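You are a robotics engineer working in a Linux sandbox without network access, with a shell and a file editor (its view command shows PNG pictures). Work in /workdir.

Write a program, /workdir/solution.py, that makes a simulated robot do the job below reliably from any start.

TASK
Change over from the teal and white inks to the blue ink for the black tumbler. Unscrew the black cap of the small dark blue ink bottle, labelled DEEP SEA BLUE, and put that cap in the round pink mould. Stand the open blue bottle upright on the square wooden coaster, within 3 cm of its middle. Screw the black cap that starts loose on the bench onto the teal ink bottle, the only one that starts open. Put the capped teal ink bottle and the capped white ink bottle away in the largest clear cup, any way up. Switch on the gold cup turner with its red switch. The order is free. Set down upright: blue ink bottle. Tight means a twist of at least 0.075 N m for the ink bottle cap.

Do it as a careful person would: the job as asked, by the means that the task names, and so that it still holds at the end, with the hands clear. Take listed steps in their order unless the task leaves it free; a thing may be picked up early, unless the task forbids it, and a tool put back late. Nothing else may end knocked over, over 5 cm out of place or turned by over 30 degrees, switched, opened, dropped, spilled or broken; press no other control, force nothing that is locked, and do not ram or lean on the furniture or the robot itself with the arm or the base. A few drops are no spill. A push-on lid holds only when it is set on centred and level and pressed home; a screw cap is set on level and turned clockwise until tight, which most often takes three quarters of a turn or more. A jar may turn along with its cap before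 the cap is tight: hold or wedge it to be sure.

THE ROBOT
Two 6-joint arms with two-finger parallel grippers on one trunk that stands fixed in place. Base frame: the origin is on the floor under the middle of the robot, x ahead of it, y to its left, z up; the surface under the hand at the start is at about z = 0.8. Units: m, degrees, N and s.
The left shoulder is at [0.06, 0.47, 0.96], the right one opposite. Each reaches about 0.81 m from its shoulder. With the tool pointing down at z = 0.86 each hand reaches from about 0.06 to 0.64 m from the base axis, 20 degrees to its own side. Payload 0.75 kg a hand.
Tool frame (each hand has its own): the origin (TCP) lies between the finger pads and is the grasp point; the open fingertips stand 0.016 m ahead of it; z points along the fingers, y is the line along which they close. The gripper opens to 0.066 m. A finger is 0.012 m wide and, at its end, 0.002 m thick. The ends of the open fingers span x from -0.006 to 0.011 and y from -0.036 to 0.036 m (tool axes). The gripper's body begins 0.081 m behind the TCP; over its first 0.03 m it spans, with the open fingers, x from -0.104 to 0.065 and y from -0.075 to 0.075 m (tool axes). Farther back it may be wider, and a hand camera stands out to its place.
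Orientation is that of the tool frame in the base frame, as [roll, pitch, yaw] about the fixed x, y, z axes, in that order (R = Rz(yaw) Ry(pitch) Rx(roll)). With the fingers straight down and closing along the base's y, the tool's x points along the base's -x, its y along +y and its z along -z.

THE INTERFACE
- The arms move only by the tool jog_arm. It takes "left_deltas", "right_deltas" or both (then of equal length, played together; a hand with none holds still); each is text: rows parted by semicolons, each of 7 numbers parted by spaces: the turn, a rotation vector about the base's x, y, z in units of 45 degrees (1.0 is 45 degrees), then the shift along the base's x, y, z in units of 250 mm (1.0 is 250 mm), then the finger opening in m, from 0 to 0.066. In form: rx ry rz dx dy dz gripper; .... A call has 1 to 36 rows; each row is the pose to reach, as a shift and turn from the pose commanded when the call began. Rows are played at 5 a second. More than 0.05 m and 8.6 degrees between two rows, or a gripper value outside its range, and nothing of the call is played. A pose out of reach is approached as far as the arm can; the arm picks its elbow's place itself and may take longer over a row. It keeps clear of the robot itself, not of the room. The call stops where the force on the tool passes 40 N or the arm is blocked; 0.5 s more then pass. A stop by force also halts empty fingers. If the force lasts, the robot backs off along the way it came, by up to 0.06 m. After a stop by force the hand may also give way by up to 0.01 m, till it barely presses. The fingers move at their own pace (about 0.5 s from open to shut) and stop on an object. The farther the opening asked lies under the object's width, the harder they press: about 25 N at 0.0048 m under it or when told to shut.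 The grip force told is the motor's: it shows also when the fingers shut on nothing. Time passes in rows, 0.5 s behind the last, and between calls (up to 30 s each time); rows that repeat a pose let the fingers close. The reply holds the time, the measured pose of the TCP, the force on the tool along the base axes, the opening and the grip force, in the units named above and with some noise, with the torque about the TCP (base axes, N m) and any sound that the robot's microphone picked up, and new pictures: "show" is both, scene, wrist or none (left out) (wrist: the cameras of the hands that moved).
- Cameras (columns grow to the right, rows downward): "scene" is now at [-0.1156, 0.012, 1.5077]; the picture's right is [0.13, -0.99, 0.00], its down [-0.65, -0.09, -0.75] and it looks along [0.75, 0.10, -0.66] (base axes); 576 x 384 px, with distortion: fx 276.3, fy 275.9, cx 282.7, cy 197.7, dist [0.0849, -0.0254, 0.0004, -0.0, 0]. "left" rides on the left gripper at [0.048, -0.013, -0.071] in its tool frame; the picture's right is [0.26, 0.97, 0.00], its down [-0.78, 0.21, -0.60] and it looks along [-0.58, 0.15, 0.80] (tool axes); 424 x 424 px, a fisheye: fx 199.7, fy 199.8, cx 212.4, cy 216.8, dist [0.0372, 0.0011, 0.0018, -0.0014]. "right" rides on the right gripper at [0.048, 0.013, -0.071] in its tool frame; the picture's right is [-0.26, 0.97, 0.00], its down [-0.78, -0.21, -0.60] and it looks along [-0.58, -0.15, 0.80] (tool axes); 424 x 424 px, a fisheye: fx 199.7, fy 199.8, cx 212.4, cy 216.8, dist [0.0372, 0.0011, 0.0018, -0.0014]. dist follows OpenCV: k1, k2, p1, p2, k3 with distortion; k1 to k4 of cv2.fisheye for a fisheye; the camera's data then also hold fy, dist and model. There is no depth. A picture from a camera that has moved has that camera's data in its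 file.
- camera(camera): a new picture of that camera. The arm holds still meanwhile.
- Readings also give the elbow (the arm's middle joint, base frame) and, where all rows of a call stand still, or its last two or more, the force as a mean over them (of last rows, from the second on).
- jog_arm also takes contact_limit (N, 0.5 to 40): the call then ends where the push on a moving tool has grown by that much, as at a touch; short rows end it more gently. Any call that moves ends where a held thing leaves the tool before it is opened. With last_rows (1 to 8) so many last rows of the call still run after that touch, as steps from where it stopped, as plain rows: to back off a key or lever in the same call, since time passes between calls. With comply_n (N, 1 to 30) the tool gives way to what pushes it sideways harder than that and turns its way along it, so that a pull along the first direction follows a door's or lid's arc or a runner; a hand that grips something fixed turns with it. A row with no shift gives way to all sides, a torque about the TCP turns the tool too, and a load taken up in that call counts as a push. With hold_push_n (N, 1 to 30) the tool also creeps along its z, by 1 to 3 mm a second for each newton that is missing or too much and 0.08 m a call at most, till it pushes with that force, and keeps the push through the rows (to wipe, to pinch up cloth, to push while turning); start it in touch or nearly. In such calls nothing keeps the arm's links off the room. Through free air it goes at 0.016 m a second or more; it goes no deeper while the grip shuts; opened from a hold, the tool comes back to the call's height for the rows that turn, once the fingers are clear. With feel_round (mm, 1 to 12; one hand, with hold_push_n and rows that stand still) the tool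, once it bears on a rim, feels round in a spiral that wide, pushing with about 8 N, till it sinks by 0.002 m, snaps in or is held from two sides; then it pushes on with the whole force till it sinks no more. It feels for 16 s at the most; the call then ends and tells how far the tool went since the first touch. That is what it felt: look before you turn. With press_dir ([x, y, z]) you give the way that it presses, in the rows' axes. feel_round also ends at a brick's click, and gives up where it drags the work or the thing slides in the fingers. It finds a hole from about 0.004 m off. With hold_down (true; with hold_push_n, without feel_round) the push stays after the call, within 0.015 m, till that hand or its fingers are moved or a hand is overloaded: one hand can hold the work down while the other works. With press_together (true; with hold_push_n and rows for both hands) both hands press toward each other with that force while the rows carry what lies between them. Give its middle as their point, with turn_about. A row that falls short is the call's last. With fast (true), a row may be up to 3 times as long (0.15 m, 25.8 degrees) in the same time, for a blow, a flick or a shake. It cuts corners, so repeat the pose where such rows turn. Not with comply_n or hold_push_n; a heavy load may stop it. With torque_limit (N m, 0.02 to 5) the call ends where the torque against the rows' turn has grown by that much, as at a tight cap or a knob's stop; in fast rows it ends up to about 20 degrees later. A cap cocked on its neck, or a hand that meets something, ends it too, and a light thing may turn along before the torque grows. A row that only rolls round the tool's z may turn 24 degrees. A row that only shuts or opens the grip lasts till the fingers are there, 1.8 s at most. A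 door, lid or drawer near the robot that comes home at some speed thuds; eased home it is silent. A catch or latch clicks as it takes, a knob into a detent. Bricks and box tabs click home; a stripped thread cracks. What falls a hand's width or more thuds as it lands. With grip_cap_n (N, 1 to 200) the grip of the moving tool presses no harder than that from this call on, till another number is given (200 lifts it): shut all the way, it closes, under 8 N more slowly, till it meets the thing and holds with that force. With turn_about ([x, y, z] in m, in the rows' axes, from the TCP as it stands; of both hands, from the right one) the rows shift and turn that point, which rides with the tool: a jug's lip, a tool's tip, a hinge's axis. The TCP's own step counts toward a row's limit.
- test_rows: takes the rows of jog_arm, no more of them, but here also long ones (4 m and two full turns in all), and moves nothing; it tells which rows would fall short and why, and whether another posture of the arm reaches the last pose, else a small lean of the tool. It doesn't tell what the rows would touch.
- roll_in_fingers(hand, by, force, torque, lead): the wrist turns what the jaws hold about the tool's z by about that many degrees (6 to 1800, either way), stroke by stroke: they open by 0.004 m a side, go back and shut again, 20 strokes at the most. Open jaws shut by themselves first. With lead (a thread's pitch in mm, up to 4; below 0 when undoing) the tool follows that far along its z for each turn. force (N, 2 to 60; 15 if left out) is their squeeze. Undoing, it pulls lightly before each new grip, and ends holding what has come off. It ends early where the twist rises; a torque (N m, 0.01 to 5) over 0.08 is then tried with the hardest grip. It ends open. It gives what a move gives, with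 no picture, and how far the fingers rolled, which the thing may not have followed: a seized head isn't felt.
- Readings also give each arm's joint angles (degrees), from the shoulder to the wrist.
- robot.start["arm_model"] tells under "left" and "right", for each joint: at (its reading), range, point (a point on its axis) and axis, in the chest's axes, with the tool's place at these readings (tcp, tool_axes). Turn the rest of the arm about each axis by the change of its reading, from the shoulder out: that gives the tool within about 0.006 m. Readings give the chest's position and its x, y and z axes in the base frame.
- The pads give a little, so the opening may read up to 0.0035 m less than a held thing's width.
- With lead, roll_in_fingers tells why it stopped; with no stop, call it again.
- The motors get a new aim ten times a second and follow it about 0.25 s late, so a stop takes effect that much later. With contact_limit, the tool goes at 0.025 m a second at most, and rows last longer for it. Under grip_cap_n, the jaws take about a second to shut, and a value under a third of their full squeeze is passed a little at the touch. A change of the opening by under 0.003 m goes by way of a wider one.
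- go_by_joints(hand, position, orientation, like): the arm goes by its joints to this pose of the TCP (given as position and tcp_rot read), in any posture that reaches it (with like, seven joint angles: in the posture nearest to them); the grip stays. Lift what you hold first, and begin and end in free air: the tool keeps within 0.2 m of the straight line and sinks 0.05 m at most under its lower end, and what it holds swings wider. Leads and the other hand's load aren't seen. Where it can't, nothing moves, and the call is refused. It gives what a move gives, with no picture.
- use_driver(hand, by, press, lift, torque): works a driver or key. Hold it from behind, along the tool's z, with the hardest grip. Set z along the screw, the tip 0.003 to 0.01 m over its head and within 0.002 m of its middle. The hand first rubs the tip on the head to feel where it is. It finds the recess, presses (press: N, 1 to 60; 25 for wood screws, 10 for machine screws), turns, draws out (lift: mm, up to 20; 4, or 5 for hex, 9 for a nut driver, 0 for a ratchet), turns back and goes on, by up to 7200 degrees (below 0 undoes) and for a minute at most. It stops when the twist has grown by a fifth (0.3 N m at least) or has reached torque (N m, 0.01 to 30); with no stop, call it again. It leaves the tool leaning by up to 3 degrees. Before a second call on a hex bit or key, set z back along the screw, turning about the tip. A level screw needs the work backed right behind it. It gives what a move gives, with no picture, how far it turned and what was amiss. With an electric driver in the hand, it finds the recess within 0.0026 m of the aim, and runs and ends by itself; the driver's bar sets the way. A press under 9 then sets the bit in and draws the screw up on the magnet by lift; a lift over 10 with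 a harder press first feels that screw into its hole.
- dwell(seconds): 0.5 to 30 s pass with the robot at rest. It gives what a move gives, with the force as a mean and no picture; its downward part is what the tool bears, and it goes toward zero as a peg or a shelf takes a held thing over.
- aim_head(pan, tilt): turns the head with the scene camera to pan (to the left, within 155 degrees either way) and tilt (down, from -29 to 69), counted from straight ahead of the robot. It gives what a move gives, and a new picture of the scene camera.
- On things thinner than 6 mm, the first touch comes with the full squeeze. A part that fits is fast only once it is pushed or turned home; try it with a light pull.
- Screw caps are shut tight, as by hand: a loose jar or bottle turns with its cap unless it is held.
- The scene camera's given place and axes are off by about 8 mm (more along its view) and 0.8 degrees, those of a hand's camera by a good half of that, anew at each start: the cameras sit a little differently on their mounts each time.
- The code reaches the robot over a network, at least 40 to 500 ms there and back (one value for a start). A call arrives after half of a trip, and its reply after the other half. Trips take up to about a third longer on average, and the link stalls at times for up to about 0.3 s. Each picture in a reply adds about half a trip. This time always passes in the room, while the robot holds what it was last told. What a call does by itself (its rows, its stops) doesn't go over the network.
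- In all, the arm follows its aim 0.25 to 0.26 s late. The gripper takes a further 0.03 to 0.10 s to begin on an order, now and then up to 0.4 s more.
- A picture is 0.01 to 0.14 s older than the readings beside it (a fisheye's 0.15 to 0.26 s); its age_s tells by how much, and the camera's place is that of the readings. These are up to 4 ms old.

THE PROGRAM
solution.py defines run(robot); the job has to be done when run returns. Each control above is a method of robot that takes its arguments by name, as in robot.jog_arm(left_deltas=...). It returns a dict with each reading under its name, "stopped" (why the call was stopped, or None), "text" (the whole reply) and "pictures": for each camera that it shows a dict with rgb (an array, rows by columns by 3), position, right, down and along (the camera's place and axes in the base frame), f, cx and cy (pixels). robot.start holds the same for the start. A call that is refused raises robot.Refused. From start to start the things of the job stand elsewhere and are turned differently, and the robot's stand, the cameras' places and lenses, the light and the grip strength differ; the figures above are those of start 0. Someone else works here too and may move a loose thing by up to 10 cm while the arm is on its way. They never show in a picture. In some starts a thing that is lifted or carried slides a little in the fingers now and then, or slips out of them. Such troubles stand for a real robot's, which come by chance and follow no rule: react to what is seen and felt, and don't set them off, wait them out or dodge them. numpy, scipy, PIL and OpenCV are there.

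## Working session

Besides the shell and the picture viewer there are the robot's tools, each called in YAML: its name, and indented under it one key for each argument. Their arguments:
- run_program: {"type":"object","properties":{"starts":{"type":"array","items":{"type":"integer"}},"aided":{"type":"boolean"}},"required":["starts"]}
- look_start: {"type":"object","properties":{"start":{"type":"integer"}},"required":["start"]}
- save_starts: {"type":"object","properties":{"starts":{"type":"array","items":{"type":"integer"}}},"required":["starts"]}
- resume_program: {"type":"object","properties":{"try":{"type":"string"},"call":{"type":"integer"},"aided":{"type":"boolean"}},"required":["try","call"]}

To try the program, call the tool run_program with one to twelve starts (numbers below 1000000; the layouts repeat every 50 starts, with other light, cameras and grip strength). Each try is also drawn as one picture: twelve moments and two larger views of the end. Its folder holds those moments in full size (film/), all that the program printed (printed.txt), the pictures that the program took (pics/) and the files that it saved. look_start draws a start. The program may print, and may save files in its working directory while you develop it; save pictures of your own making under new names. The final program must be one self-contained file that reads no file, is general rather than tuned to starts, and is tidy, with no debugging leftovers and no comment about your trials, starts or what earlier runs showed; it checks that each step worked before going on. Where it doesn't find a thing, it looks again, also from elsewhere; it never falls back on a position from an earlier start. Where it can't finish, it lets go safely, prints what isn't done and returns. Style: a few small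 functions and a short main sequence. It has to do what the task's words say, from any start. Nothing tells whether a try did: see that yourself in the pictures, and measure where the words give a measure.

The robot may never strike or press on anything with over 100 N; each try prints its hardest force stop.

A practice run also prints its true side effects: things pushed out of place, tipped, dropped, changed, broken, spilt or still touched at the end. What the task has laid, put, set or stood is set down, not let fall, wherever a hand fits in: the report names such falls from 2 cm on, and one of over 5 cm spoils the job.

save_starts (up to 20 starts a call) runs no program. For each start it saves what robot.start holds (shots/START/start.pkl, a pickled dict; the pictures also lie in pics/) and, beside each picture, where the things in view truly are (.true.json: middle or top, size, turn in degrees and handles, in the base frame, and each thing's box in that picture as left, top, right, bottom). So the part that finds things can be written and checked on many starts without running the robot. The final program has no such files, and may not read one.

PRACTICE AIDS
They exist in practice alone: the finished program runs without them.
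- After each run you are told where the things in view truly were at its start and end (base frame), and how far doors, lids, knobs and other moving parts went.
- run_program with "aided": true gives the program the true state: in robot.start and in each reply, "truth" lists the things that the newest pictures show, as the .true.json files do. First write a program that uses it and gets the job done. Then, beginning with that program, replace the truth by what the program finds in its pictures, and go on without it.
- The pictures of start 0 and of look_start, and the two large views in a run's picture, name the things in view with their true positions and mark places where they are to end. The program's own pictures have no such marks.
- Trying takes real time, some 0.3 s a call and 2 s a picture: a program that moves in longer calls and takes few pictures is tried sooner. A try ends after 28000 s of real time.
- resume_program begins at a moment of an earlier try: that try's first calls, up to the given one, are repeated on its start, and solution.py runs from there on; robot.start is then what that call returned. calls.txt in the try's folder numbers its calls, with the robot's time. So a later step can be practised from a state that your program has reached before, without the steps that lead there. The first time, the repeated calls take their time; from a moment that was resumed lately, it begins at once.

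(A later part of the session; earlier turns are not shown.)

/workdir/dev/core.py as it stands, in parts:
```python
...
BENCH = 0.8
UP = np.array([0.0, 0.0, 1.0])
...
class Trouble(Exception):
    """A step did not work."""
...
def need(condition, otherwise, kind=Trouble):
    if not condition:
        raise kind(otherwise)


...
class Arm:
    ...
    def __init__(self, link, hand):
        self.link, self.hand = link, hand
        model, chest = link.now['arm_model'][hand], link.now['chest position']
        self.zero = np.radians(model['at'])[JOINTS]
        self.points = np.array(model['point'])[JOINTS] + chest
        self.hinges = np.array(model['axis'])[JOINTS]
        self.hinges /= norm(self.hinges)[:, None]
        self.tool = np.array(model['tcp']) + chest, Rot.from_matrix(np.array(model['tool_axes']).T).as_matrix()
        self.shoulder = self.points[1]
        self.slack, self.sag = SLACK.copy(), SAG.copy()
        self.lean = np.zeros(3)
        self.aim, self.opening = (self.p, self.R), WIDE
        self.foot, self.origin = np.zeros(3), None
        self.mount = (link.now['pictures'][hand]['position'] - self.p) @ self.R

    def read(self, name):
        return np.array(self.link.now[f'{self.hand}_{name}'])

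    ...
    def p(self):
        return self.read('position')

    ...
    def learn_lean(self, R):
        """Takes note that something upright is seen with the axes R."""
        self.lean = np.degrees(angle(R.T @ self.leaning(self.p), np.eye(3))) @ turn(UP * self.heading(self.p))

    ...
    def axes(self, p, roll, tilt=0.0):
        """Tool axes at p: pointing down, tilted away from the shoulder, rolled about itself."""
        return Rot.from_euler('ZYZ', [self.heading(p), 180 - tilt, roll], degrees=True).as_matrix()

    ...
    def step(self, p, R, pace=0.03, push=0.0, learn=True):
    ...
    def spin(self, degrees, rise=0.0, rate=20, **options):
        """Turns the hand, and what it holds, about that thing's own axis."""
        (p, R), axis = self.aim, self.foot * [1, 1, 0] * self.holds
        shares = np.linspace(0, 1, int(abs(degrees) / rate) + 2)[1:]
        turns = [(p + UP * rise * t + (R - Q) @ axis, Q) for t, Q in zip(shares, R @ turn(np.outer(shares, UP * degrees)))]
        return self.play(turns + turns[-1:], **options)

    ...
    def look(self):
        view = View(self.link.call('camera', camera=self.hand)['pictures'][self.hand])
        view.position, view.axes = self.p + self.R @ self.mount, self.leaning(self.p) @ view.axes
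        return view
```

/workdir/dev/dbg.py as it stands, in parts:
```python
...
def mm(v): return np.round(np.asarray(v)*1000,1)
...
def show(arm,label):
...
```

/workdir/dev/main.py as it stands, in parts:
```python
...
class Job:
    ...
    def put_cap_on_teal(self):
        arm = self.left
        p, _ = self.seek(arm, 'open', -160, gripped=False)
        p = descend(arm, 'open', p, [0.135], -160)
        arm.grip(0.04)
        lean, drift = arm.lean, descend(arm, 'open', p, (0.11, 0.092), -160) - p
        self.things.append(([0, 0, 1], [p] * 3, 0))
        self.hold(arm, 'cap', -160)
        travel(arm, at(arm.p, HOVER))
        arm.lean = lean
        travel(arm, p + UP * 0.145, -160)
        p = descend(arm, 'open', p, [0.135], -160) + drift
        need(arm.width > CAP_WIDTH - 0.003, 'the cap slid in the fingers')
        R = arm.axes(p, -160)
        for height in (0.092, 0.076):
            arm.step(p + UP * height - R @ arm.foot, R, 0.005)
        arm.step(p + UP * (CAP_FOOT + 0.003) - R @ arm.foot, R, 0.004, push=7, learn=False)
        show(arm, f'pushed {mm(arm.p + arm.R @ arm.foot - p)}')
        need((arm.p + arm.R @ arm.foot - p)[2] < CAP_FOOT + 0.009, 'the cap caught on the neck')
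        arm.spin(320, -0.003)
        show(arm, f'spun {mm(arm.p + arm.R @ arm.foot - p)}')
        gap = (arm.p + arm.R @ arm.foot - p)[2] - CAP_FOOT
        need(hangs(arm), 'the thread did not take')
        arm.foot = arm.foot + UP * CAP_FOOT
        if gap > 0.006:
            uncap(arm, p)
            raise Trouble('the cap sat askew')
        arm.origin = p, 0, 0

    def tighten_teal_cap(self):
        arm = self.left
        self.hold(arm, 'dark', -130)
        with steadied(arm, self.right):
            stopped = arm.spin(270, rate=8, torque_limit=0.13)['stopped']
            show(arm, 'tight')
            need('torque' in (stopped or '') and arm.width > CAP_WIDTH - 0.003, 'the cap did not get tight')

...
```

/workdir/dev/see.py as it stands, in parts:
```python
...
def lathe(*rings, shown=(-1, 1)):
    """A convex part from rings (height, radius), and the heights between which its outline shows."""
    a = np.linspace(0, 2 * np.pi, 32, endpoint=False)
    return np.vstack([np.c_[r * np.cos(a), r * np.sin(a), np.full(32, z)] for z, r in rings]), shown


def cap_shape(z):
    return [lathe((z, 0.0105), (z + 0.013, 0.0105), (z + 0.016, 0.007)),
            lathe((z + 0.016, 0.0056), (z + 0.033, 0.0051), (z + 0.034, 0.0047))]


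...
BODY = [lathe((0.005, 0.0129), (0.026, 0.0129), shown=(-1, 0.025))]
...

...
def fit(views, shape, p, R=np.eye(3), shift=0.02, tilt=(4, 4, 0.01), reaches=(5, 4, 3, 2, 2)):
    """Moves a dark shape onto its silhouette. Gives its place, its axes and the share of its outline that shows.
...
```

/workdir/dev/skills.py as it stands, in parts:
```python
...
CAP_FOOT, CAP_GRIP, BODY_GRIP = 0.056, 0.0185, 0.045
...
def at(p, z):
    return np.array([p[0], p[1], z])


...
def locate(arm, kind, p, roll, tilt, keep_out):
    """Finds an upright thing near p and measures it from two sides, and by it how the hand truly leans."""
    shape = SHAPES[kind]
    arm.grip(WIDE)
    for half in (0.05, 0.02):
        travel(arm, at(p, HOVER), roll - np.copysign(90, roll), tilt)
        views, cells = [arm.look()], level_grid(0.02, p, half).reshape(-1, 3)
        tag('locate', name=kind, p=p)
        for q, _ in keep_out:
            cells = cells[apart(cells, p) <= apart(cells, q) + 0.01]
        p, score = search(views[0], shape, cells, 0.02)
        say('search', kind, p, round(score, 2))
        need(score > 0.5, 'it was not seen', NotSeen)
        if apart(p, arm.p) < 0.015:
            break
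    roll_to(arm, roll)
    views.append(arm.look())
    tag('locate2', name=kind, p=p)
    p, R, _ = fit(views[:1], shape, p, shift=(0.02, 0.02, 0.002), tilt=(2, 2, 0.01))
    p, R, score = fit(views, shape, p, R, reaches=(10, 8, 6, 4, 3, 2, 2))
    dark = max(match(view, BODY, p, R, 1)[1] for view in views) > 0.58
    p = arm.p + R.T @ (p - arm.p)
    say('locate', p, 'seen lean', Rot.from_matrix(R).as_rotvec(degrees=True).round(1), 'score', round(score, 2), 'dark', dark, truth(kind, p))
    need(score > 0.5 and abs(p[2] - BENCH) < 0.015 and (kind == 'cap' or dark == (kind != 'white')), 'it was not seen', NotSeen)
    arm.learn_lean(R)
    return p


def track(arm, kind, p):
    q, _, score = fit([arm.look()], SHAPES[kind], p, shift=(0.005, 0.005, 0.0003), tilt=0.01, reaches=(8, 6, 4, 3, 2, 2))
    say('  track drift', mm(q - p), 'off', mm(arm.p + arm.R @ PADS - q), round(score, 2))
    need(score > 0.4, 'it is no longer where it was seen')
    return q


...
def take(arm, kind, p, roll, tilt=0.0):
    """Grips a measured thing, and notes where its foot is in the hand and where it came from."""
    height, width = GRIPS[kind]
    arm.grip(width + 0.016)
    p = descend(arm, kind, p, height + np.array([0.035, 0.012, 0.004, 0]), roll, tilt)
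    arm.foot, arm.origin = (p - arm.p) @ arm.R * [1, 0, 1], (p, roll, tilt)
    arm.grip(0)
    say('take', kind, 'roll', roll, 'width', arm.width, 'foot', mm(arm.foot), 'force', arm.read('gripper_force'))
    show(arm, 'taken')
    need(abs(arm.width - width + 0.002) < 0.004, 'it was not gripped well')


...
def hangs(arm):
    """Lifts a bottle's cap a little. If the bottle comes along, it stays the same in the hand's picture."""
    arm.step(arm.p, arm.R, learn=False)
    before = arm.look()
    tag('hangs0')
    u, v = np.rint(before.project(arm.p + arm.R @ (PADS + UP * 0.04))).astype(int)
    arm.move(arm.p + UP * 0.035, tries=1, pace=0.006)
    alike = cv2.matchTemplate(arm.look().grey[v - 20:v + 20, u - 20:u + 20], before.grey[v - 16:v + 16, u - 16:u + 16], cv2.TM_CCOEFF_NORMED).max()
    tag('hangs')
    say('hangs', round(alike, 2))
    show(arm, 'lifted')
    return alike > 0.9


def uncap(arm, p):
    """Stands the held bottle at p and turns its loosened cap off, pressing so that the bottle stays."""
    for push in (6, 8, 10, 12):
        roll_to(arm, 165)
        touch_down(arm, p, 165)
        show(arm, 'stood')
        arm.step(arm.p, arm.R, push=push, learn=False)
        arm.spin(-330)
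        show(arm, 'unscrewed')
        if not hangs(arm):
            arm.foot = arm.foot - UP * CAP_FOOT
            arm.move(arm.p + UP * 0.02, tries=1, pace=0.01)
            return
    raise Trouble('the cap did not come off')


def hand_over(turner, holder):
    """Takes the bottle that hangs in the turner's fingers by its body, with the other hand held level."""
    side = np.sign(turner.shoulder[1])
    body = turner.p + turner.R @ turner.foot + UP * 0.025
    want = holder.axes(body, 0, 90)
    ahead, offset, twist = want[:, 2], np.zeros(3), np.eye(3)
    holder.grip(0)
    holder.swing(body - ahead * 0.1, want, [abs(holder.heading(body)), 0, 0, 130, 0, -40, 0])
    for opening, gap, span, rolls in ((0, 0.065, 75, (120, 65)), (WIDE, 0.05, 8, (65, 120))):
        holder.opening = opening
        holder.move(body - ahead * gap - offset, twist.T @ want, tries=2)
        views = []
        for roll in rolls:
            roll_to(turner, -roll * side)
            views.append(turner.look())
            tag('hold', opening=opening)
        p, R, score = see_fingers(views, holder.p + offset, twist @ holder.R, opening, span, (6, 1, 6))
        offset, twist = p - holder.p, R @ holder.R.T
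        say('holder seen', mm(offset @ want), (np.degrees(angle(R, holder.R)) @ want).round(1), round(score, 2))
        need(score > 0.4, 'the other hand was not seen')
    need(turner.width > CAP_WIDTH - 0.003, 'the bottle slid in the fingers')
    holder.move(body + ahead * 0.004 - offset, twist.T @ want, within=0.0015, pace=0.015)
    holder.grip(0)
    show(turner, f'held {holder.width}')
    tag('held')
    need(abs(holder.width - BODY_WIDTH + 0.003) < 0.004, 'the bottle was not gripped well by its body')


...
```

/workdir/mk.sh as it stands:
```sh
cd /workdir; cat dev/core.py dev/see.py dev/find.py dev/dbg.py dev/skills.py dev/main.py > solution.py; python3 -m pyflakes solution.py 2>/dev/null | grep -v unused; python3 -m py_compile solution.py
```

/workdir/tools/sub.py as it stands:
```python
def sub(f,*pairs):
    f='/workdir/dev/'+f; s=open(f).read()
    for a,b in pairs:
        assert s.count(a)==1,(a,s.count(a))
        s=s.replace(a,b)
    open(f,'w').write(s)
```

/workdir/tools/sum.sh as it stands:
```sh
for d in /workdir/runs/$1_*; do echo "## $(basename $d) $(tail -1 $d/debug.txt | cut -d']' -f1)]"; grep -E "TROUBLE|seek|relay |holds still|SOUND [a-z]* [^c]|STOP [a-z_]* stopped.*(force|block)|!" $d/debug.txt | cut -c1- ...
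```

View /workdir/view/a.png

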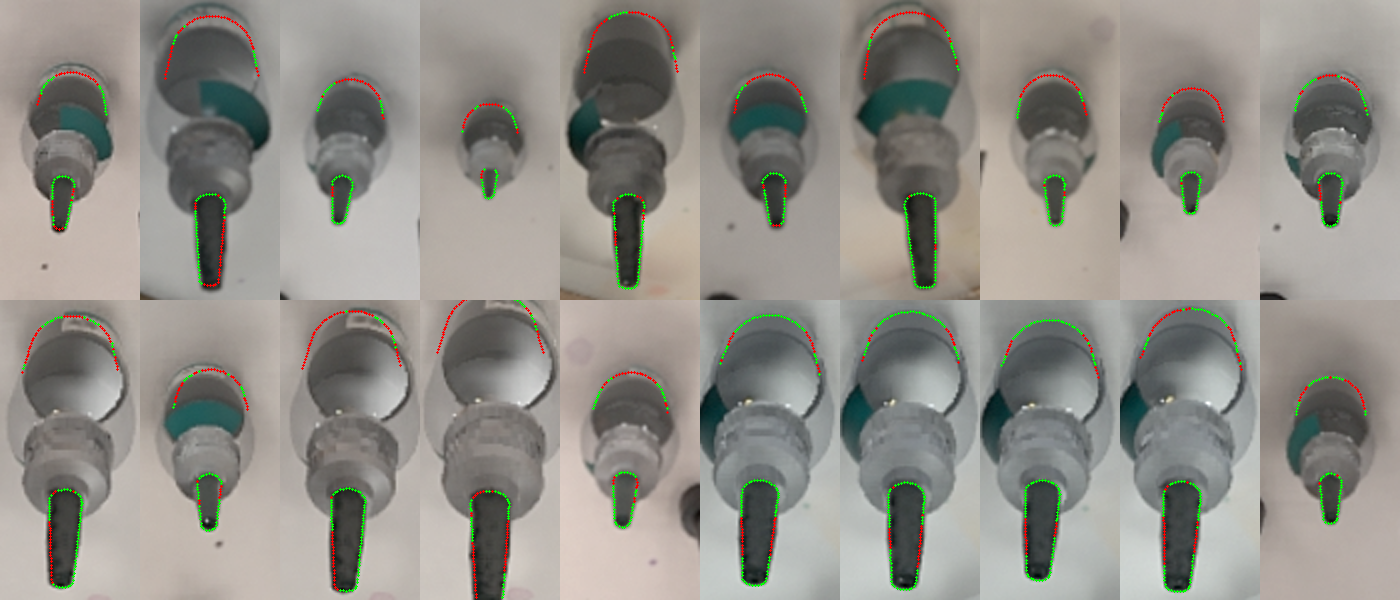

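```bash
cd /workdir/tools; python3 - <<'E'
from sub import sub
sub('core.py',("self.foot, self.origin = np.zeros(3), None","self.foot, self.origin, self.bench = np.zeros(3), None, BENCH"))
sub('skills.py',
("    arm.learn_lean(R)\n    return p\n","    arm.learn_lean(R)\n    return at(p, arm.bench)\n"),
("""    q, _, score = fit([arm.look()], SHAPES[kind], p, shift=(0.005, 0.005, 0.0003), tilt=0.01, reaches=(8, 6, 4, 3, 2, 2))
""",'''    """Follows a thing by its cap, whose size also tells the bench's height, or else by its nozzle."""
    shape, depth = (NOZZLE, 0.0001) if kind == 'open' else (SHAPES[kind], 0.002)
    q, _, score = fit([arm.look()], shape, p, shift=(0.005, 0.005, depth), tilt=0.01, reaches=(8, 6, 4, 3, 2, 2))
'''),
("need(score > 0.4, 'it is no longer where it was seen')","need(score > 0.35, 'it is no longer where it was seen')"),
("    arm.foot, arm.origin = (p - arm.p) @ arm.R * [1, 0, 1], (p, roll, tilt)","    arm.foot, arm.origin, arm.bench = (p - arm.p) @ arm.R * [1, 0, 1], (p, roll, tilt), p[2]"),
("return alike > 0.9","return alike > 0.85"),
("for push in (6, 8, 10, 12):","for push in (5, 7, 9, 11):"),
("        arm.step(arm.p, arm.R, push=push, learn=False)\n","        arm.step(arm.p - UP * 0.003, arm.R, 0.004, push=push, learn=False)\n        show(arm, 'pressed')\n"),
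("def hand_over(turner, holder):",'''def screw_on(arm, p, roll):
    """Sets the held cap on the open bottle at p and turns it till the bottle hangs from it."""
    R = arm.axes(p, roll)

    def gap():
        return (arm.p + arm.R @ arm.foot - p)[2] - CAP_FOOT
    arm.step(p + UP * 0.092 - R @ arm.foot, R, 0.005)
    for aside in (0, 0.002, -0.002):
        aim = p + R[:, 0] * aside - R @ arm.foot
        arm.step(aim + UP * 0.076, R, 0.005)
        arm.step(aim + UP * (CAP_FOOT + 0.003), R, 0.004, push=7, learn=False)
        show(arm, f'pushed {mm(arm.p + arm.R @ arm.foot - p)}')
        if gap() < 0.009:
            break
    need(gap() < 0.009, 'the cap caught on the neck')
    arm.spin(320, -0.003)
    show(arm, f'spun {mm(arm.p + arm.R @ arm.foot - p)}')
    askew = gap() > 0.006
    need(hangs(arm), 'the thread did not take')
    arm.foot = arm.foot + UP * CAP_FOOT
    if askew:
        uncap(arm, p)
        raise Trouble('the cap sat askew')
    arm.origin = p, 0, 0


def hand_over(turner, holder):'''),
)
s=open('/workdir/dev/main.py').read()
a=s.index("        R = arm.axes(p, -160)\n"); b=s.index("    def tighten_teal_cap")
s=s[:a]+"        screw_on(arm, p, -160)\n\n"+s[b:]
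open('/workdir/dev/main.py','w').write(s)
sub('see.py',("""SHAPES = {'cap': cap_shape(0), 'white': cap_shape(0.056), 'dark': cap_shape(0.056) + BODY,
          'open': [lathe((0.0695, 0.0028), (0.086, 0.0015))] + BODY}""","""NOZZLE = [lathe((0.0695, 0.0028), (0.086, 0.0015))]
SHAPES = {'cap': cap_shape(0), 'white': cap_shape(0.056), 'dark': cap_shape(0.056) + BODY, 'open': NOZZLE + BODY}"""))
E
cd ..; sh mk.sh
```

```text
(no output)
```

run_program:
  starts: [2,14,16,17,18,19,20,21]
  aided: true

```text
start 2: the program ran to its end; ended at 482 s after 296 calls; force stops 0; side effects: none; picture: runs/025_start2/film.png
truly, at the start (base frame, m): blue ink bottle middle [0.3, -0.1, 0.843], turned -90.0 degrees; coaster mould middle [0.255, -0.237, 0.807], turned -176.0 degrees; wooden coaster middle [0.414, -0.278, 0.806], turned 74.0 degrees; teal ink bottle middle [0.444, 0.056, 0.843], turned 59.0 degrees; large mixing cup middle [0.401, 0.185, 0.845], turned -41.0 degrees; white ink bottle middle [0.3, 0.25, 0.843], turned -90.0 degrees; turner switch middle [0.65, 0.254, 0.941], turned to -12.0 degrees (shut -12.0, open 12.0); ink bottle cap middle [0.3, 0.25, 0.873], turned -90.0 degrees; ink bottle cap middle [0.32, 0.13, 0.817], turned -90.0 degrees; ink bottle cap middle [0.596, -0.479, 0.873], turned -91.0 degrees; ink bottle cap middle [0.596, -0.429, 0.873], turned -69.0 degrees; ink bottle cap middle [0.597, -0.373, 0.873], turned -89.0 degrees; ink bottle cap middle [0.3, -0.1, 0.873], turned -90.0 degrees; mixing cup middle [0.515, 0.37, 0.833], turned -94.0 degrees; yellow ink bottle middle [0.596, -0.479, 0.843], turned -91.0 degrees; orange ink bottle middle [0.596, -0.429, 0.843], turned -69.0 degrees
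truly, at the end (base frame, m): blue ink bottle middle [0.406, -0.279, 0.855], turned -57.0 degrees; coaster mould middle [0.255, -0.237, 0.807], turned -176.0 degrees; wooden coaster middle [0.414, -0.278, 0.806], turned 74.0 degrees; teal ink bottle middle [0.42, 0.194, 0.847], turned -1.0 degrees; large mixing cup middle [0.407, 0.184, 0.845], turned -46.0 degrees; white ink bottle middle [0.398, 0.172, 0.847], turned -96.0 degrees; turner switch middle [0.65, 0.254, 0.941], turned to 12.0 degrees (shut -12.0, open 12.0); mixing cup middle [0.525, 0.455, 0.833], turned -108.0 degrees; mixing cup middle [0.515, 0.37, 0.833], turned -94.0 degrees; ink bottle cap middle [0.251, -0.236, 0.821], turned -162.0 degrees; ink bottle cap middle [0.42, 0.194, 0.877], turned -93.0 degrees; ink bottle cap middle [0.596, -0.479, 0.873], turned -91.0 degrees; ink bottle cap middle [0.596, -0.429, 0.873], turned -69.0 degrees; sponge middle [0.52, 0.61, 0.816]; ink bottle cap middle [0.398, 0.172, 0.877], turned -96.0 degrees; ink bottle cap middle [0.597, -0.373, 0.873], turned -89.0 degrees
truly, parts that move: turner switch turns from -12 (shut) to 12 (open) degrees: -12 at the start, -12 to 12 on the way, 12 at the end; drive socket turns from 0 (shut) to 360 (open) degrees: 0 at the start, 0 to 83.9 on the way, 83.9 at the end

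start 14: the program ran to its end; ended at 578 s after 307 calls; force stops 0; side effects: none; picture: runs/025_start14/film.png
truly, at the start (base frame, m): blue ink bottle middle [0.3, -0.1, 0.843], turned -90.0 degrees; coaster mould middle [0.324, -0.237, 0.807], turned -176.0 degrees; wooden coaster middle [0.45, -0.22, 0.806], turned -90.0 degrees; teal ink bottle middle [0.38, 0.024, 0.843], turned 124.0 degrees; large mixing cup middle [0.41, 0.313, 0.845], turned -83.0 degrees; white ink bottle middle [0.3, 0.25, 0.843], turned -90.0 degrees; turner switch middle [0.65, 0.254, 0.941], turned to -12.0 degrees (shut -12.0, open 12.0); ink bottle cap middle [0.3, 0.25, 0.873], turned -90.0 degrees; ink bottle cap middle [0.32, 0.13, 0.817], turned -90.0 degrees; ink bottle cap middle [0.596, -0.479, 0.873], turned -91.0 degrees; ink bottle cap middle [0.596, -0.429, 0.873], turned -69.0 degrees; ink bottle cap middle [0.597, -0.373, 0.873], turned -89.0 degrees; mixing cup middle [0.515, 0.37, 0.833], turned -94.0 degrees; ink bottle cap middle [0.3, -0.1, 0.873], turned -90.0 degrees; yellow ink bottle middle [0.596, -0.479, 0.843], turned -91.0 degrees; orange ink bottle middle [0.596, -0.429, 0.843], turned -69.0 degrees
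truly, at the end (base frame, m): blue ink bottle middle [0.443, -0.221, 0.855], turned -48.0 degrees; coaster mould middle [0.324, -0.237, 0.807], turned -176.0 degrees; wooden coaster middle [0.45, -0.22, 0.806], turned -90.0 degrees; teal ink bottle middle [0.422, 0.322, 0.847], turned 84.0 degrees; large mixing cup middle [0.416, 0.309, 0.845], turned -86.0 degrees; white ink bottle middle [0.41, 0.295, 0.847], turned -84.0 degrees; turner switch middle [0.65, 0.254, 0.941], turned to 12.0 degrees (shut -12.0, open 12.0); ink bottle cap middle [0.422, 0.322, 0.877], turned -72.0 degrees; ink bottle cap middle [0.41, 0.295, 0.877], turned -84.0 degrees; mixing cup middle [0.525, 0.455, 0.833], turned -108.0 degrees; mixing cup middle [0.515, 0.37, 0.833], turned -94.0 degrees; ink bottle cap middle [0.321, -0.236, 0.821], turned -163.0 degrees; ink bottle cap middle [0.596, -0.479, 0.873], turned -91.0 degrees; ink bottle cap middle [0.596, -0.429, 0.873], turned -69.0 degrees; sponge middle [0.52, 0.61, 0.816]; ink bottle cap middle [0.597, -0.373, 0.873], turned -89.0 degrees
truly, parts that move: turner switch turns from -12 (shut) to 12 (open) degrees: -12 at the start, -12 to 12 on the way, 12 at the end; drive socket turns from 0 (shut) to 360 (open) degrees: 0 at the start, 0 to 93.8 on the way, 93.8 at the end

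start 16: the program ran to its end; ended at 704 s after 458 calls; force stops 0; side effects: none; picture: runs/025_start16/film.png
truly, at the start (base frame, m): blue ink bottle middle [0.3, -0.05, 0.843], turned -90.0 degrees; coaster mould middle [0.269, -0.277, 0.807], turned -69.0 degrees; wooden coaster middle [0.414, -0.275, 0.806], turned -85.0 degrees; teal ink bottle middle [0.281, 0.123, 0.843], turned 171.0 degrees; large mixing cup middle [0.403, 0.406, 0.845], turned 6.0 degrees; white ink bottle middle [0.3, 0.3, 0.843], turned -90.0 degrees; turner switch middle [0.65, 0.304, 0.941], turned to -12.0 degrees (shut -12.0, open 12.0); ink bottle cap middle [0.3, 0.3, 0.873], turned -90.0 degrees; ink bottle cap middle [0.32, 0.18, 0.817], turned -90.0 degrees; ink bottle cap middle [0.596, -0.429, 0.873], turned -91.0 degrees; mixing cup middle [0.515, 0.42, 0.833], turned -94.0 degrees; ink bottle cap middle [0.596, -0.379, 0.873], turned -69.0 degrees; ink bottle cap middle [0.597, -0.323, 0.873], turned -89.0 degrees; drive socket middle [0.65, 0.253, 0.896], turned to 0.0 degrees (shut 0.0, open 360.0); yellow ink bottle middle [0.596, -0.429, 0.843], turned -91.0 degrees; ink bottle cap middle [0.3, -0.05, 0.873], turned -90.0 degrees
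truly, at the end (base frame, m): blue ink bottle middle [0.416, -0.272, 0.855], turned -53.0 degrees; coaster mould middle [0.269, -0.277, 0.807], turned -69.0 degrees; wooden coaster middle [0.414, -0.275, 0.806], turned -85.0 degrees; teal ink bottle middle [0.412, 0.422, 0.847], turned 65.0 degrees; large mixing cup middle [0.407, 0.407, 0.845], turned 3.0 degrees; white ink bottle middle [0.406, 0.393, 0.847], turned -59.0 degrees; turner switch middle [0.65, 0.304, 0.941], turned to 12.0 degrees (shut -12.0, open 12.0); ink bottle cap middle [0.412, 0.422, 0.877], turned -4.0 degrees; ink bottle cap middle [0.406, 0.393, 0.877], turned -59.0 degrees; ink bottle cap middle [0.267, -0.278, 0.821], turned -172.0 degrees; mixing cup middle [0.515, 0.42, 0.833], turned -94.0 degrees; mixing cup middle [0.525, 0.505, 0.833], turned -108.0 degrees; ink bottle cap middle [0.596, -0.429, 0.873], turned -91.0 degrees; ink bottle cap middle [0.596, -0.379, 0.873], turned -69.0 degrees; ink bottle cap middle [0.597, -0.323, 0.873], turned -89.0 degrees; sponge middle [0.52, 0.66, 0.816]
truly, parts that move: turner switch turns from -12 (shut) to 12 (open) degrees: -12 at the start, -12 to 12 on the way, 12 at the end; drive socket turns from 0 (shut) to 360 (open) degrees: 0 at the start, 0 to 78.1 on the way, 78.1 at the end; kitchen scale tare button slides from 0 (shut) to 2 (open) mm: -0 at the start, -0 to -0 on the way, -0 at the end
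put_white_in_cup: the place for it could not be reached
put_white_in_cup: the place for it was not seen
put_teal_in_cup: the place for it was not seen
put_teal_in_cup: the place for it was not seen

start 17: the program ran to its end; ended at 434 s after 288 calls; force stops 0; side effects: none; picture: runs/025_start17/film.png
truly, at the start (base frame, m): blue ink bottle middle [0.3, -0.1, 0.843], turned -90.0 degrees; coaster mould middle [0.253, -0.351, 0.807], turned 39.0 degrees; wooden coaster middle [0.428, -0.333, 0.806], turned 144.0 degrees; teal ink bottle middle [0.429, -0.017, 0.843], turned -162.0 degrees; large mixing cup middle [0.412, 0.174, 0.845], turned -16.0 degrees; white ink bottle middle [0.3, 0.25, 0.843], turned -90.0 degrees; turner switch middle [0.65, 0.254, 0.941], turned to -12.0 degrees (shut -12.0, open 12.0); ink bottle cap middle [0.3, -0.1, 0.873], turned -90.0 degrees; ink bottle cap middle [0.3, 0.25, 0.873], turned -90.0 degrees; ink bottle cap middle [0.32, 0.13, 0.817], turned -90.0 degrees; drive socket middle [0.65, 0.203, 0.896], turned to 0.0 degrees (shut 0.0, open 360.0); mixing cup middle [0.515, 0.37, 0.833], turned -94.0 degrees
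truly, at the end (base frame, m): blue ink bottle middle [0.433, -0.328, 0.855], turned -59.0 degrees; coaster mould middle [0.254, -0.35, 0.807], turned 39.0 degrees; wooden coaster middle [0.429, -0.333, 0.806], turned 145.0 degrees; teal ink bottle middle [0.428, 0.182, 0.847], turned 163.0 degrees; large mixing cup middle [0.418, 0.172, 0.845], turned -17.0 degrees; white ink bottle middle [0.408, 0.16, 0.847], turned -90.0 degrees; turner switch middle [0.651, 0.254, 0.941], turned to 12.0 degrees (shut -12.0, open 12.0); ink bottle cap middle [0.257, -0.343, 0.821], turned -179.0 degrees; mixing cup middle [0.525, 0.455, 0.833], turned -108.0 degrees; mixing cup middle [0.515, 0.37, 0.833], turned -94.0 degrees; ink bottle cap middle [0.596, -0.479, 0.873], turned -91.0 degrees; ink bottle cap middle [0.595, -0.429, 0.873], turned -69.0 degrees; sponge middle [0.52, 0.61, 0.816]; ink bottle cap middle [0.428, 0.182, 0.877], turned -70.0 degrees; ink bottle cap middle [0.597, -0.373, 0.873], turned -89.0 degrees; ink bottle cap middle [0.408, 0.16, 0.877], turned -90.0 degrees
truly, parts that move: turner switch turns from -12 (shut) to 12 (open) degrees: -12 at the start, -12 to 12 on the way, 12 at the end; drive socket turns from 0 (shut) to 360 (open) degrees: 0 at the start, 0 to 80.9 on the way, 80.9 at the end

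start 18: the program ran to its end; ended at 435 s after 306 calls; force stops 0; side effects: none; picture: runs/025_start18/film.png
truly, at the start (base frame, m): blue ink bottle middle [0.35, -0.1, 0.843], turned -90.0 degrees; coaster mould middle [0.361, -0.283, 0.807], turned 81.0 degrees; wooden coaster middle [0.491, -0.188, 0.806], turned 172.0 degrees; teal ink bottle middle [0.491, -0.061, 0.843], turned -89.0 degrees; large mixing cup middle [0.491, 0.154, 0.845], turned 111.0 degrees; white ink bottle middle [0.35, 0.25, 0.843], turned -90.0 degrees; turner switch middle [0.7, 0.254, 0.941], turned to -12.0 degrees (shut -12.0, open 12.0); ink bottle cap middle [0.35, 0.25, 0.873], turned -90.0 degrees; ink bottle cap middle [0.37, 0.13, 0.817], turned -90.0 degrees; ink bottle cap middle [0.35, -0.1, 0.873], turned -90.0 degrees; ink bottle cap middle [0.646, -0.479, 0.873], turned -91.0 degrees
truly, at the end (base frame, m): blue ink bottle middle [0.488, -0.191, 0.855], turned -25.0 degrees; coaster mould middle [0.362, -0.283, 0.807], turned 81.0 degrees; wooden coaster middle [0.491, -0.188, 0.806], turned 172.0 degrees; teal ink bottle middle [0.507, 0.163, 0.847], turned -112.0 degrees; large mixing cup middle [0.498, 0.154, 0.845], turned 106.0 degrees; white ink bottle middle [0.489, 0.14, 0.847], turned -92.0 degrees; turner switch middle [0.7, 0.254, 0.941], turned to 12.0 degrees (shut -12.0, open 12.0); ink bottle cap middle [0.353, -0.279, 0.821], turned -173.0 degrees; mixing cup middle [0.575, 0.455, 0.833], turned -108.0 degrees; mixing cup middle [0.565, 0.37, 0.833], turned -94.0 degrees; sponge middle [0.57, 0.61, 0.816]; ink bottle cap middle [0.646, -0.479, 0.873], turned -91.0 degrees; ink bottle cap middle [0.646, -0.429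, 0.873], turned -69.0 degrees; ink bottle cap middle [0.647, -0.373, 0.873], turned -89.0 degrees; ink bottle cap middle [0.507, 0.163, 0.877], turned -141.0 degrees; ink bottle cap middle [0.489, 0.14, 0.877], turned -92.0 degrees
truly, parts that move: turner switch turns from -12 (shut) to 12 (open) degrees: -12 at the start, -12 to 12 on the way, 12 at the end; drive socket turns from 0 (shut) to 360 (open) degrees: 0 at the start, 0 to 78.1 on the way, 78.1 at the end

start 19: the program ran to its end; ended at 398 s after 259 calls; force stops 0; side effects: none; picture: runs/025_start19/film.png
truly, at the start (base frame, m): blue ink bottle middle [0.3, -0.05, 0.843], turned -90.0 degrees; coaster mould middle [0.302, -0.31, 0.807], turned 43.0 degrees; wooden coaster middle [0.422, -0.143, 0.806], turned -134.0 degrees; teal ink bottle middle [0.387, 0.228, 0.843], turned 168.0 degrees; large mixing cup middle [0.403, 0.425, 0.845], turned 118.0 degrees; white ink bottle middle [0.3, 0.3, 0.843], turned -90.0 degrees; turner switch middle [0.65, 0.304, 0.941], turned to -12.0 degrees (shut -12.0, open 12.0); ink bottle cap middle [0.3, 0.3, 0.873], turned -90.0 degrees; ink bottle cap middle [0.32, 0.18, 0.817], turned -90.0 degrees; ink bottle cap middle [0.596, -0.429, 0.873], turned -91.0 degrees; ink bottle cap middle [0.596, -0.379, 0.873], turned -69.0 degrees; mixing cup middle [0.515, 0.42, 0.833], turned -94.0 degrees; ink bottle cap middle [0.597, -0.323, 0.873], turned -89.0 degrees; yellow ink bottle middle [0.596, -0.429, 0.843], turned -91.0 degrees
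truly, at the end (base frame, m): blue ink bottle middle [0.424, -0.147, 0.855], turned -31.0 degrees; coaster mould middle [0.303, -0.31, 0.807], turned 43.0 degrees; wooden coaster middle [0.422, -0.143, 0.806], turned -134.0 degrees; teal ink bottle middle [0.413, 0.441, 0.847], turned 123.0 degrees; large mixing cup middle [0.409, 0.428, 0.845], turned 114.0 degrees; white ink bottle middle [0.406, 0.413, 0.847], turned -71.0 degrees; turner switch middle [0.65, 0.304, 0.941], turned to 12.0 degrees (shut -12.0, open 12.0); ink bottle cap middle [0.413, 0.441, 0.877], turned -95.0 degrees; ink bottle cap middle [0.406, 0.413, 0.877], turned -71.0 degrees; ink bottle cap middle [0.294, -0.315, 0.821], turned 160.0 degrees; mixing cup middle [0.515, 0.42, 0.833], turned -94.0 degrees; mixing cup middle [0.525, 0.505, 0.833], turned -108.0 degrees; ink bottle cap middle [0.596, -0.429, 0.873], turned -91.0 degrees; ink bottle cap middle [0.596, -0.379, 0.873], turned -69.0 degrees; ink bottle cap middle [0.597, -0.323, 0.873], turned -89.0 degrees; yellow ink bottle middle [0.596, -0.429, 0.843], turned -91.0 degrees
truly, parts that move: turner switch turns from -12 (shut) to 12 (open) degrees: -12 at the start, -12 to 12 on the way, 12 at the end; drive socket turns from 0 (shut) to 360 (open) degrees: 0 at the start, 0 to 77 on the way, 77 at the end; kitchen scale tare button slides from 0 (shut) to 2 (open) mm: -0 at the start, -0 to -0 on the way, -0 at the end

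start 20: the program ran to its end; ended at 500 s after 343 calls; force stops 0; side effects: none; picture: runs/025_start20/film.png
truly, at the start (base frame, m): blue ink bottle middle [0.3, -0.1, 0.843], turned -90.0 degrees; coaster mould middle [0.276, -0.339, 0.807], turned -111.0 degrees; wooden coaster middle [0.425, -0.17, 0.806], turned 99.0 degrees; teal ink bottle middle [0.411, -0.035, 0.843], turned 108.0 degrees; large mixing cup middle [0.425, 0.237, 0.845], turned 145.0 degrees; white ink bottle middle [0.3, 0.25, 0.843], turned -90.0 degrees; turner switch middle [0.65, 0.254, 0.941], turned to -12.0 degrees (shut -12.0, open 12.0); ink bottle cap middle [0.3, 0.25, 0.873], turned -90.0 degrees; ink bottle cap middle [0.32, 0.13, 0.817], turned -90.0 degrees; ink bottle cap middle [0.596, -0.479, 0.873], turned -91.0 degrees; ink bottle cap middle [0.596, -0.429, 0.873], turned -69.0 degrees; ink bottle cap middle [0.597, -0.373, 0.873], turned -89.0 degrees; ink bottle cap middle [0.3, -0.1, 0.873], turned -90.0 degrees; mixing cup middle [0.515, 0.37, 0.833], turned -94.0 degrees; yellow ink bottle middle [0.596, -0.479, 0.843], turned -91.0 degrees; orange ink bottle middle [0.596, -0.429, 0.843], turned -69.0 degrees
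truly, at the end (base frame, m): blue ink bottle middle [0.43, -0.168, 0.855], turned -34.0 degrees; coaster mould middle [0.277, -0.339, 0.807], turned -111.0 degrees; wooden coaster middle [0.425, -0.169, 0.806], turned 99.0 degrees; teal ink bottle middle [0.443, 0.253, 0.847], turned 93.0 degrees; large mixing cup middle [0.433, 0.241, 0.845], turned 140.0 degrees; white ink bottle middle [0.423, 0.228, 0.847], turned -87.0 degrees; turner switch middle [0.65, 0.254, 0.941], turned to 12.0 degrees (shut -12.0, open 12.0); ink bottle cap middle [0.284, -0.336, 0.821], turned -175.0 degrees; ink bottle cap middle [0.443, 0.253, 0.877], turned -121.0 degrees; mixing cup middle [0.525, 0.455, 0.833], turned -108.0 degrees; ink bottle cap middle [0.423, 0.228, 0.877], turned -87.0 degrees; mixing cup middle [0.515, 0.37, 0.833], turned -94.0 degrees; ink bottle cap middle [0.596, -0.479, 0.873], turned -91.0 degrees; ink bottle cap middle [0.596, -0.429, 0.873], turned -69.0 degrees; sponge middle [0.52, 0.61, 0.816]; ink bottle cap middle [0.597, -0.373, 0.873], turned -89.0 degrees
truly, parts that move: turner switch turns from -12 (shut) to 12 (open) degrees: -12 at the start, -12 to 12 on the way, 12 at the end; drive socket turns from 0 (shut) to 360 (open) degrees: 0 at the start, 0 to 81.4 on the way, 81.4 at the end
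loosen_blue_cap: jog_arm was refused: row 1 steps farther than a row can; nothing moved

start 21: the program ran to its end; ended at 573 s after 377 calls; force stops 0; side effects: ink deep sea blue tipped; ink deep sea blue was dropped, not set down; picture: runs/025_start21/film.png
truly, at the start (base frame, m): blue ink bottle middle [0.3, -0.2, 0.843], turned -90.0 degrees; coaster mould middle [0.295, -0.441, 0.807], turned -163.0 degrees; wooden coaster middle [0.393, -0.224, 0.806], turned 75.0 degrees; teal ink bottle middle [0.444, -0.041, 0.843], turned 45.0 degrees; large mixing cup middle [0.434, 0.069, 0.845], turned -127.0 degrees; white ink bottle middle [0.3, 0.15, 0.843], turned -90.0 degrees; turner switch middle [0.65, 0.154, 0.941], turned to -12.0 degrees (shut -12.0, open 12.0); ink bottle cap middle [0.3, 0.15, 0.873], turned -90.0 degrees; ink bottle cap middle [0.3, -0.2, 0.873], turned -90.0 degrees; ink bottle cap middle [0.32, 0.03, 0.817], turned -90.0 degrees; mixing cup middle [0.515, 0.27, 0.833], turned -94.0 degrees
truly, at the end (base frame, m): blue ink bottle middle [0.237, -0.242, 0.814], turned -54.0 degrees; coaster mould middle [0.295, -0.441, 0.807], turned -163.0 degrees; wooden coaster middle [0.393, -0.224, 0.806], turned 75.0 degrees; teal ink bottle middle [0.455, 0.074, 0.847], turned 15.0 degrees; large mixing cup middle [0.442, 0.065, 0.845], turned -126.0 degrees; white ink bottle middle [0.431, 0.053, 0.847], turned -84.0 degrees; turner switch middle [0.651, 0.154, 0.941], turned to 12.0 degrees (shut -12.0, open 12.0); sponge middle [0.52, 0.51, 0.816]; mixing cup middle [0.525, 0.355, 0.833], turned -108.0 degrees; used cup middle [0.5, 0.625, 0.833], turned -110.0 degrees; ink bottle cap middle [0.213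, -0.259, 0.813], turned -54.0 degrees; ink bottle cap middle [0.597, -0.473, 0.873], turned -89.0 degrees; ink bottle cap middle [0.595, -0.529, 0.873], turned -69.0 degrees; ink bottle cap middle [0.596, -0.579, 0.873], turned -91.0 degrees; mixing cup middle [0.515, 0.27, 0.833], turned -94.0 degrees; red ink bottle middle [0.597, -0.473, 0.843], turned -89.0 degrees
truly, parts that move: turner switch turns from -12 (shut) to 12 (open) degrees: -12 at the start, -12 to 12 on the way, 12 at the end; drive socket turns from 0 (shut) to 360 (open) degrees: 0 at the start, 0 to 87.7 on the way, 87.7 at the end; kitchen scale tare button slides from 0 (shut) to 2 (open) mm: -0 at the start, -0 to -0 on the way, -0 at the end
loosen_blue_cap: the right arm was stopped on its way
loosen_blue_cap: it was not found
loosen_blue_cap: it was not found
loosen_blue_cap: it was not found
not done: loosen blue cap
not done: open blue on coaster
not done: put blue cap in mould
put_cap_on_teal: the cap caught on the neck
```

```bash
cd /workdir; sh tools/sum.sh 025; grep -A22 -m1 "= loosen_blue" runs/025_start21/debug.txt | tail -14 | cut -c1-210
```

```text
## 025_start14 [303 568s]
[166 308s] relay left 0.0 [0.3763 0.0199 0.8012] [0.36   0.04   0.8012] True
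h 0.52 h 0.97 row 7 
## 025_start16 [454 696s]
[35 49s] TROUBLE the place for it could not be reached
[83 125s] TROUBLE the place for it was not seen
[335 508s] TROUBLE the place for it was not seen
[381 579s] TROUBLE the place for it was not seen
h 0.67 h 0.97 row 7 
## 025_start17 [284 426s]
[153 224s] relay right 4.0 [ 0.4306 -0.02    0.8025] [0.33   0.02   0.8025] True
h 0.66 h 0.98 row 7 
## 025_start18 [302 427s]
[166 229s] relay right 6.0 [ 0.4882 -0.0575  0.8016] [0.33   0.02   0.8016] True
h 0.73 h 0.99 row 7 
## 025_start19 [255 389s]
h 0.28 h 0.98 row 6 
## 025_start2 [292 473s]
[162 261s] relay left 0.0 [0.4429 0.0521 0.7994] [0.41   0.08   0.7994] True
h 0.54 h 0.98 row 7 
## 025_start20 [338 492s]
[82 112s] TROUBLE jog_arm was refused: row 1 steps farther than a row can; nothing moved
[210 299s] relay right 0.0 [ 0.4138 -0.0379  0.7977] [0.33   0.02   0.7977] True
h 0.39 h 0.99 row 10 
## 025_start21 [373 564s]
[74 102s] TROUBLE the right arm was stopped on its way
[88 124s] seek failed dark [ 0.4222 -0.0238  0.8   ]
[94 133s] seek failed dark [0.2965 0.041  0.8   ]
[94 133s] TROUBLE it was not found
[109 157s] seek failed dark [ 0.4262 -0.0343  0.8   ]
[112 161s] seek failed dark [0.2998 0.0328 0.8   ]
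[112 161s] TROUBLE it was not found
[127 185s] seek failed dark [ 0.4275 -0.0264  0.8   ]
[130 190s] seek failed dark [0.3    0.0387 0.8   ]
[130 190s] TROUBLE it was not found
[133 190s] NOT DONE! loosen_blue_cap
[133 190s] NOT DONE! open_blue_on_coaster
[133 190s] NOT DONE! put_blue_cap_in_mould
[159 230s] relay right 7.0 [ 0.4452 -0.0396  0.8   ] [ 0.26 -0.01  0.8 ] True
[232 338s] TROUBLE the cap caught on the neck
h 0.93 row 7 
[73 100s] taken | tcp [ 0.301 -0.2    0.874] roll 102 w 0.0202 Fz 2.7 Mz 0.04 | blue  [0.3, -0.2, 0.843] tilt 0 yaw -90 cap [0, 0, 30] tilt 0 rel 0
[74 102s] STOP jog_arm stopped in row 9 (right hand): the held thing left the tool; the commanded pose is now the measured one
[74 102s] TROUBLE the right arm was stopped on its way
[75 102s] then | tcp [0.302 0.47  1.115] roll 0 w 0.0341 Fz -1.9 Mz -0.03 |
[76 102s] then | tcp [ 0.302 -0.2    1.043] roll 102 w 0.0 Fz 5.8 Mz -0.06 |
[77 102s] ===== loosen_blue_cap
[85 120s] search dark [ 0.4488 -0.0404  0.8   ] 0.63
[88 124s] search dark [ 0.45   -0.0454  0.8   ] 0.49
[88 124s] seek failed dark [ 0.4222 -0.0238  0.8   ]
[91 129s] search dark [0.3271 0.0224 0.8   ] 0.55
[94 133s] search dark [0.3377 0.0152 0.8   ] 0.34
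[94 133s] seek failed dark [0.2965 0.041  0.8   ]
[94 133s] TROUBLE it was not found
[95 133s] then | tcp [0.301 0.47  1.115] roll 0 w 0.0341 Fz 0.6 Mz -0.02 |
```

```bash
cd /workdir; grep -B5 -A2 "TROUBLE" runs/025_start20/debug.txt | cut -c1-170; grep -E "above|TROUBLE|taken" runs/025_start16/debug.txt | cut -c1-100; grep -hE "pushed" runs/025_*/debug.txt | cut -d']' -f2- | sed -E 's/\| tcp.*roll//; s/ in cup.*//' | cut -c1-150
```

```text
[65 84s]   track drift [0.3 0.3 0.1] off [-1.5 -2.5 74.6] 0.68
[67 86s]   track drift [ 0.  -0.  -0.1] off [-0.9 -1.5 76.7] 0.7
[69 88s]   track drift [-0.2 -0.3  0.5] off [-1.2 -3.1 74. ] 0.71
[70 89s] take dark roll 130 width 0.0206 foot [ 6.5  0.  73.9] force 32.9
[71 89s] taken | tcp [ 0.303 -0.105  0.873] roll 133 w 0.0206 Fz 0.1 Mz -0.02 | blue  [0.297, -0.1, 0.844] tilt 4 yaw -87 cap [2, 0, 30] tilt 4 rel 0
[82 112s] TROUBLE jog_arm was refused: row 1 steps farther than a row can; nothing moved
[83 112s] then | tcp [0.302 0.47  1.11 ] roll 0 w 0.0655 Fz -8.3 Mz 0.01 |
[84 112s] then | tcp [ 0.421 -0.121  1.052] roll 120 w 0.0205 Fz -2.8 Mz -0.03 | blue  [0.417, -0.119, 1.023] tilt 3 yaw -87 cap [2, 0, 30] tilt 3 rel 0 in coaster [0.425
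[21 24s] taken | tcp [0.3   0.301 0.874] roll 90 w 0.02 Fz 1.3 Mz -0.04 | white [0.3, 0.3, 0.843] ti
[26 34s] above [0.576  0.0016 0.8   ] 0.55
[29 39s] above [ 0.5848 -0.018   0.8   ] 0.52
[33 46s] above [ 0.5906 -0.0191  0.8   ] 0.59
[35 49s] above [ 0.5906 -0.0191  0.8   ] 0.6
[35 49s] TROUBLE the place for it could not be reached
[72 106s] taken | tcp [0.303 0.3   0.873] roll 91 w 0.0198 Fz -0.1 Mz -0.04 | white [0.302, 0.298, 0
[76 114s] above [0.572  0.0011 0.8   ] 0.58
[80 121s] above [ 0.6083 -0.0223  0.8   ] 0.52
[83 125s] above [ 0.5994 -0.0215  0.8   ] 0.45
[83 125s] TROUBLE the place for it was not seen
[118 180s] taken | tcp [0.304 0.298 0.873] roll 90 w 0.02 Fz 1.2 Mz -0.02 | white [0.304, 0.297, 0.8
[122 186s] above [0.4037 0.4086 0.8   ] 0.85
[125 190s] above [0.4038 0.4097 0.8   ] 0.87
[168 250s] taken | tcp [ 0.307 -0.057  0.877] roll 133 w 0.0209 Fz 0.0 Mz -0.02 | blue  [0.301, -0.0
[205 312s] above [ 0.4198 -0.2733  0.812 ] 0.94
[230 346s] above [ 0.2785 -0.2775  0.81  ] 0.99
[284 423s] taken | tcp [0.322 0.18  0.818] roll 40 w 0.0203 Fz 0.5 Mz 0.03 | cap [0.321, 0.18, 0.818
[335 508s] above [ 0.6069 -0.0261  0.8   ] 0.48
[335 508s] TROUBLE the place for it was not seen
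[373 565s] taken | tcp [0.289 0.122 0.874] roll -90 w 0.0209 Fz 0.0 Mz 0.02 | teal  [0.285, 0.117, 0
[377 573s] above [ 0.6041 -0.0269  0.8   ] 0.51
[381 579s] above [0.6172 0.0706 0.8   ] 0.17
[381 579s] TROUBLE the place for it was not seen
[415 634s] taken | tcp [0.292 0.118 0.875] roll -90 w 0.021 Fz 2.6 Mz -0.02 | teal  [0.288, 0.113, 0
[419 642s] above [0.4052 0.4028 0.8   ] 0.96
 pushed [ 0.   1.4 58.2]  -157 w 0.0201 Fz 11.6 Mz -0.04 | teal  [0.364, 0.047, 0.843] tilt 1 yaw 122 cap [0, 0, 32] tilt 1 rel 203
 pushed [-0.5  0.7 58.1]  -160 w 0.0203 Fz 13.7 Mz 0.04 | teal  [0.28, 0.124, 0.843] tilt 1 yaw 171 cap [0, 0, 32] tilt 1 rel 291
 pushed [ 0.6  0.9 57.2]  -158 w 0.0208 Fz 14.7 Mz -0.01 | teal  [0.33, 0.026, 0.843] tilt 0 yaw -151 cap [0, 0, 32] tilt 0 rel 126
 pushed [ 0.   0.6 56.3]  -161 w 0.0207 Fz 13.7 Mz 0.02 | teal  [0.335, 0.013, 0.843] tilt 1 yaw -72 cap [0, -1, 32] tilt 1 rel 330
 pushed [-0.3  1.1 56.7]  -160 w 0.0206 Fz 13.5 Mz 0.01 | teal  [0.387, 0.228, 0.843] tilt 0 yaw 168 cap [1, 0, 32] tilt 0 rel 142
 pushed [ 0.3 -0.1 57.4]  -160 w 0.02 Fz 18.1 Mz 0.0 | teal  [0.413, 0.081, 0.843] tilt 1 yaw 58 cap [0, 0, 32] tilt 1 rel 268
 pushed [ 0.   0.8 57.4]  -160 w 0.0208 Fz 13.9 Mz 0.0 | teal  [0.33, 0.024, 0.843] tilt 1 yaw 119 cap [0, 0, 32] tilt 1 rel 146
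 pushed [ 2.3 -4.9 69.5]  -159 w 0.0199 Fz 23.8 Mz -0.05 | teal  [0.263, -0.009, 0.843] tilt 1 yaw 63 cap [2, -6, 45] tilt 6 rel 204
 pushed [ 1.5 -6.5 68.3]  -159 w 0.02 Fz 22.0 Mz 0.04 | teal  [0.263, -0.01, 0.843] tilt 1 yaw 63 cap [1, -8, 45] tilt 11 rel 205
 pushed [ 1.5 -2.8 65. ]  -159 w 0.02 Fz 14.1 Mz -0.04 | teal  [0.263, -0.011, 0.843] tilt 2 yaw 63 cap [1, -3, 41] tilt 10 rel 205
 pushed [ 0.8  0.2 58.2]  -159 w 0.0203 Fz 15.5 Mz 0.04 | teal  [0.263, -0.01, 0.843] tilt 0 yaw 63 cap [1, 1, 32] tilt 1 rel 355
```

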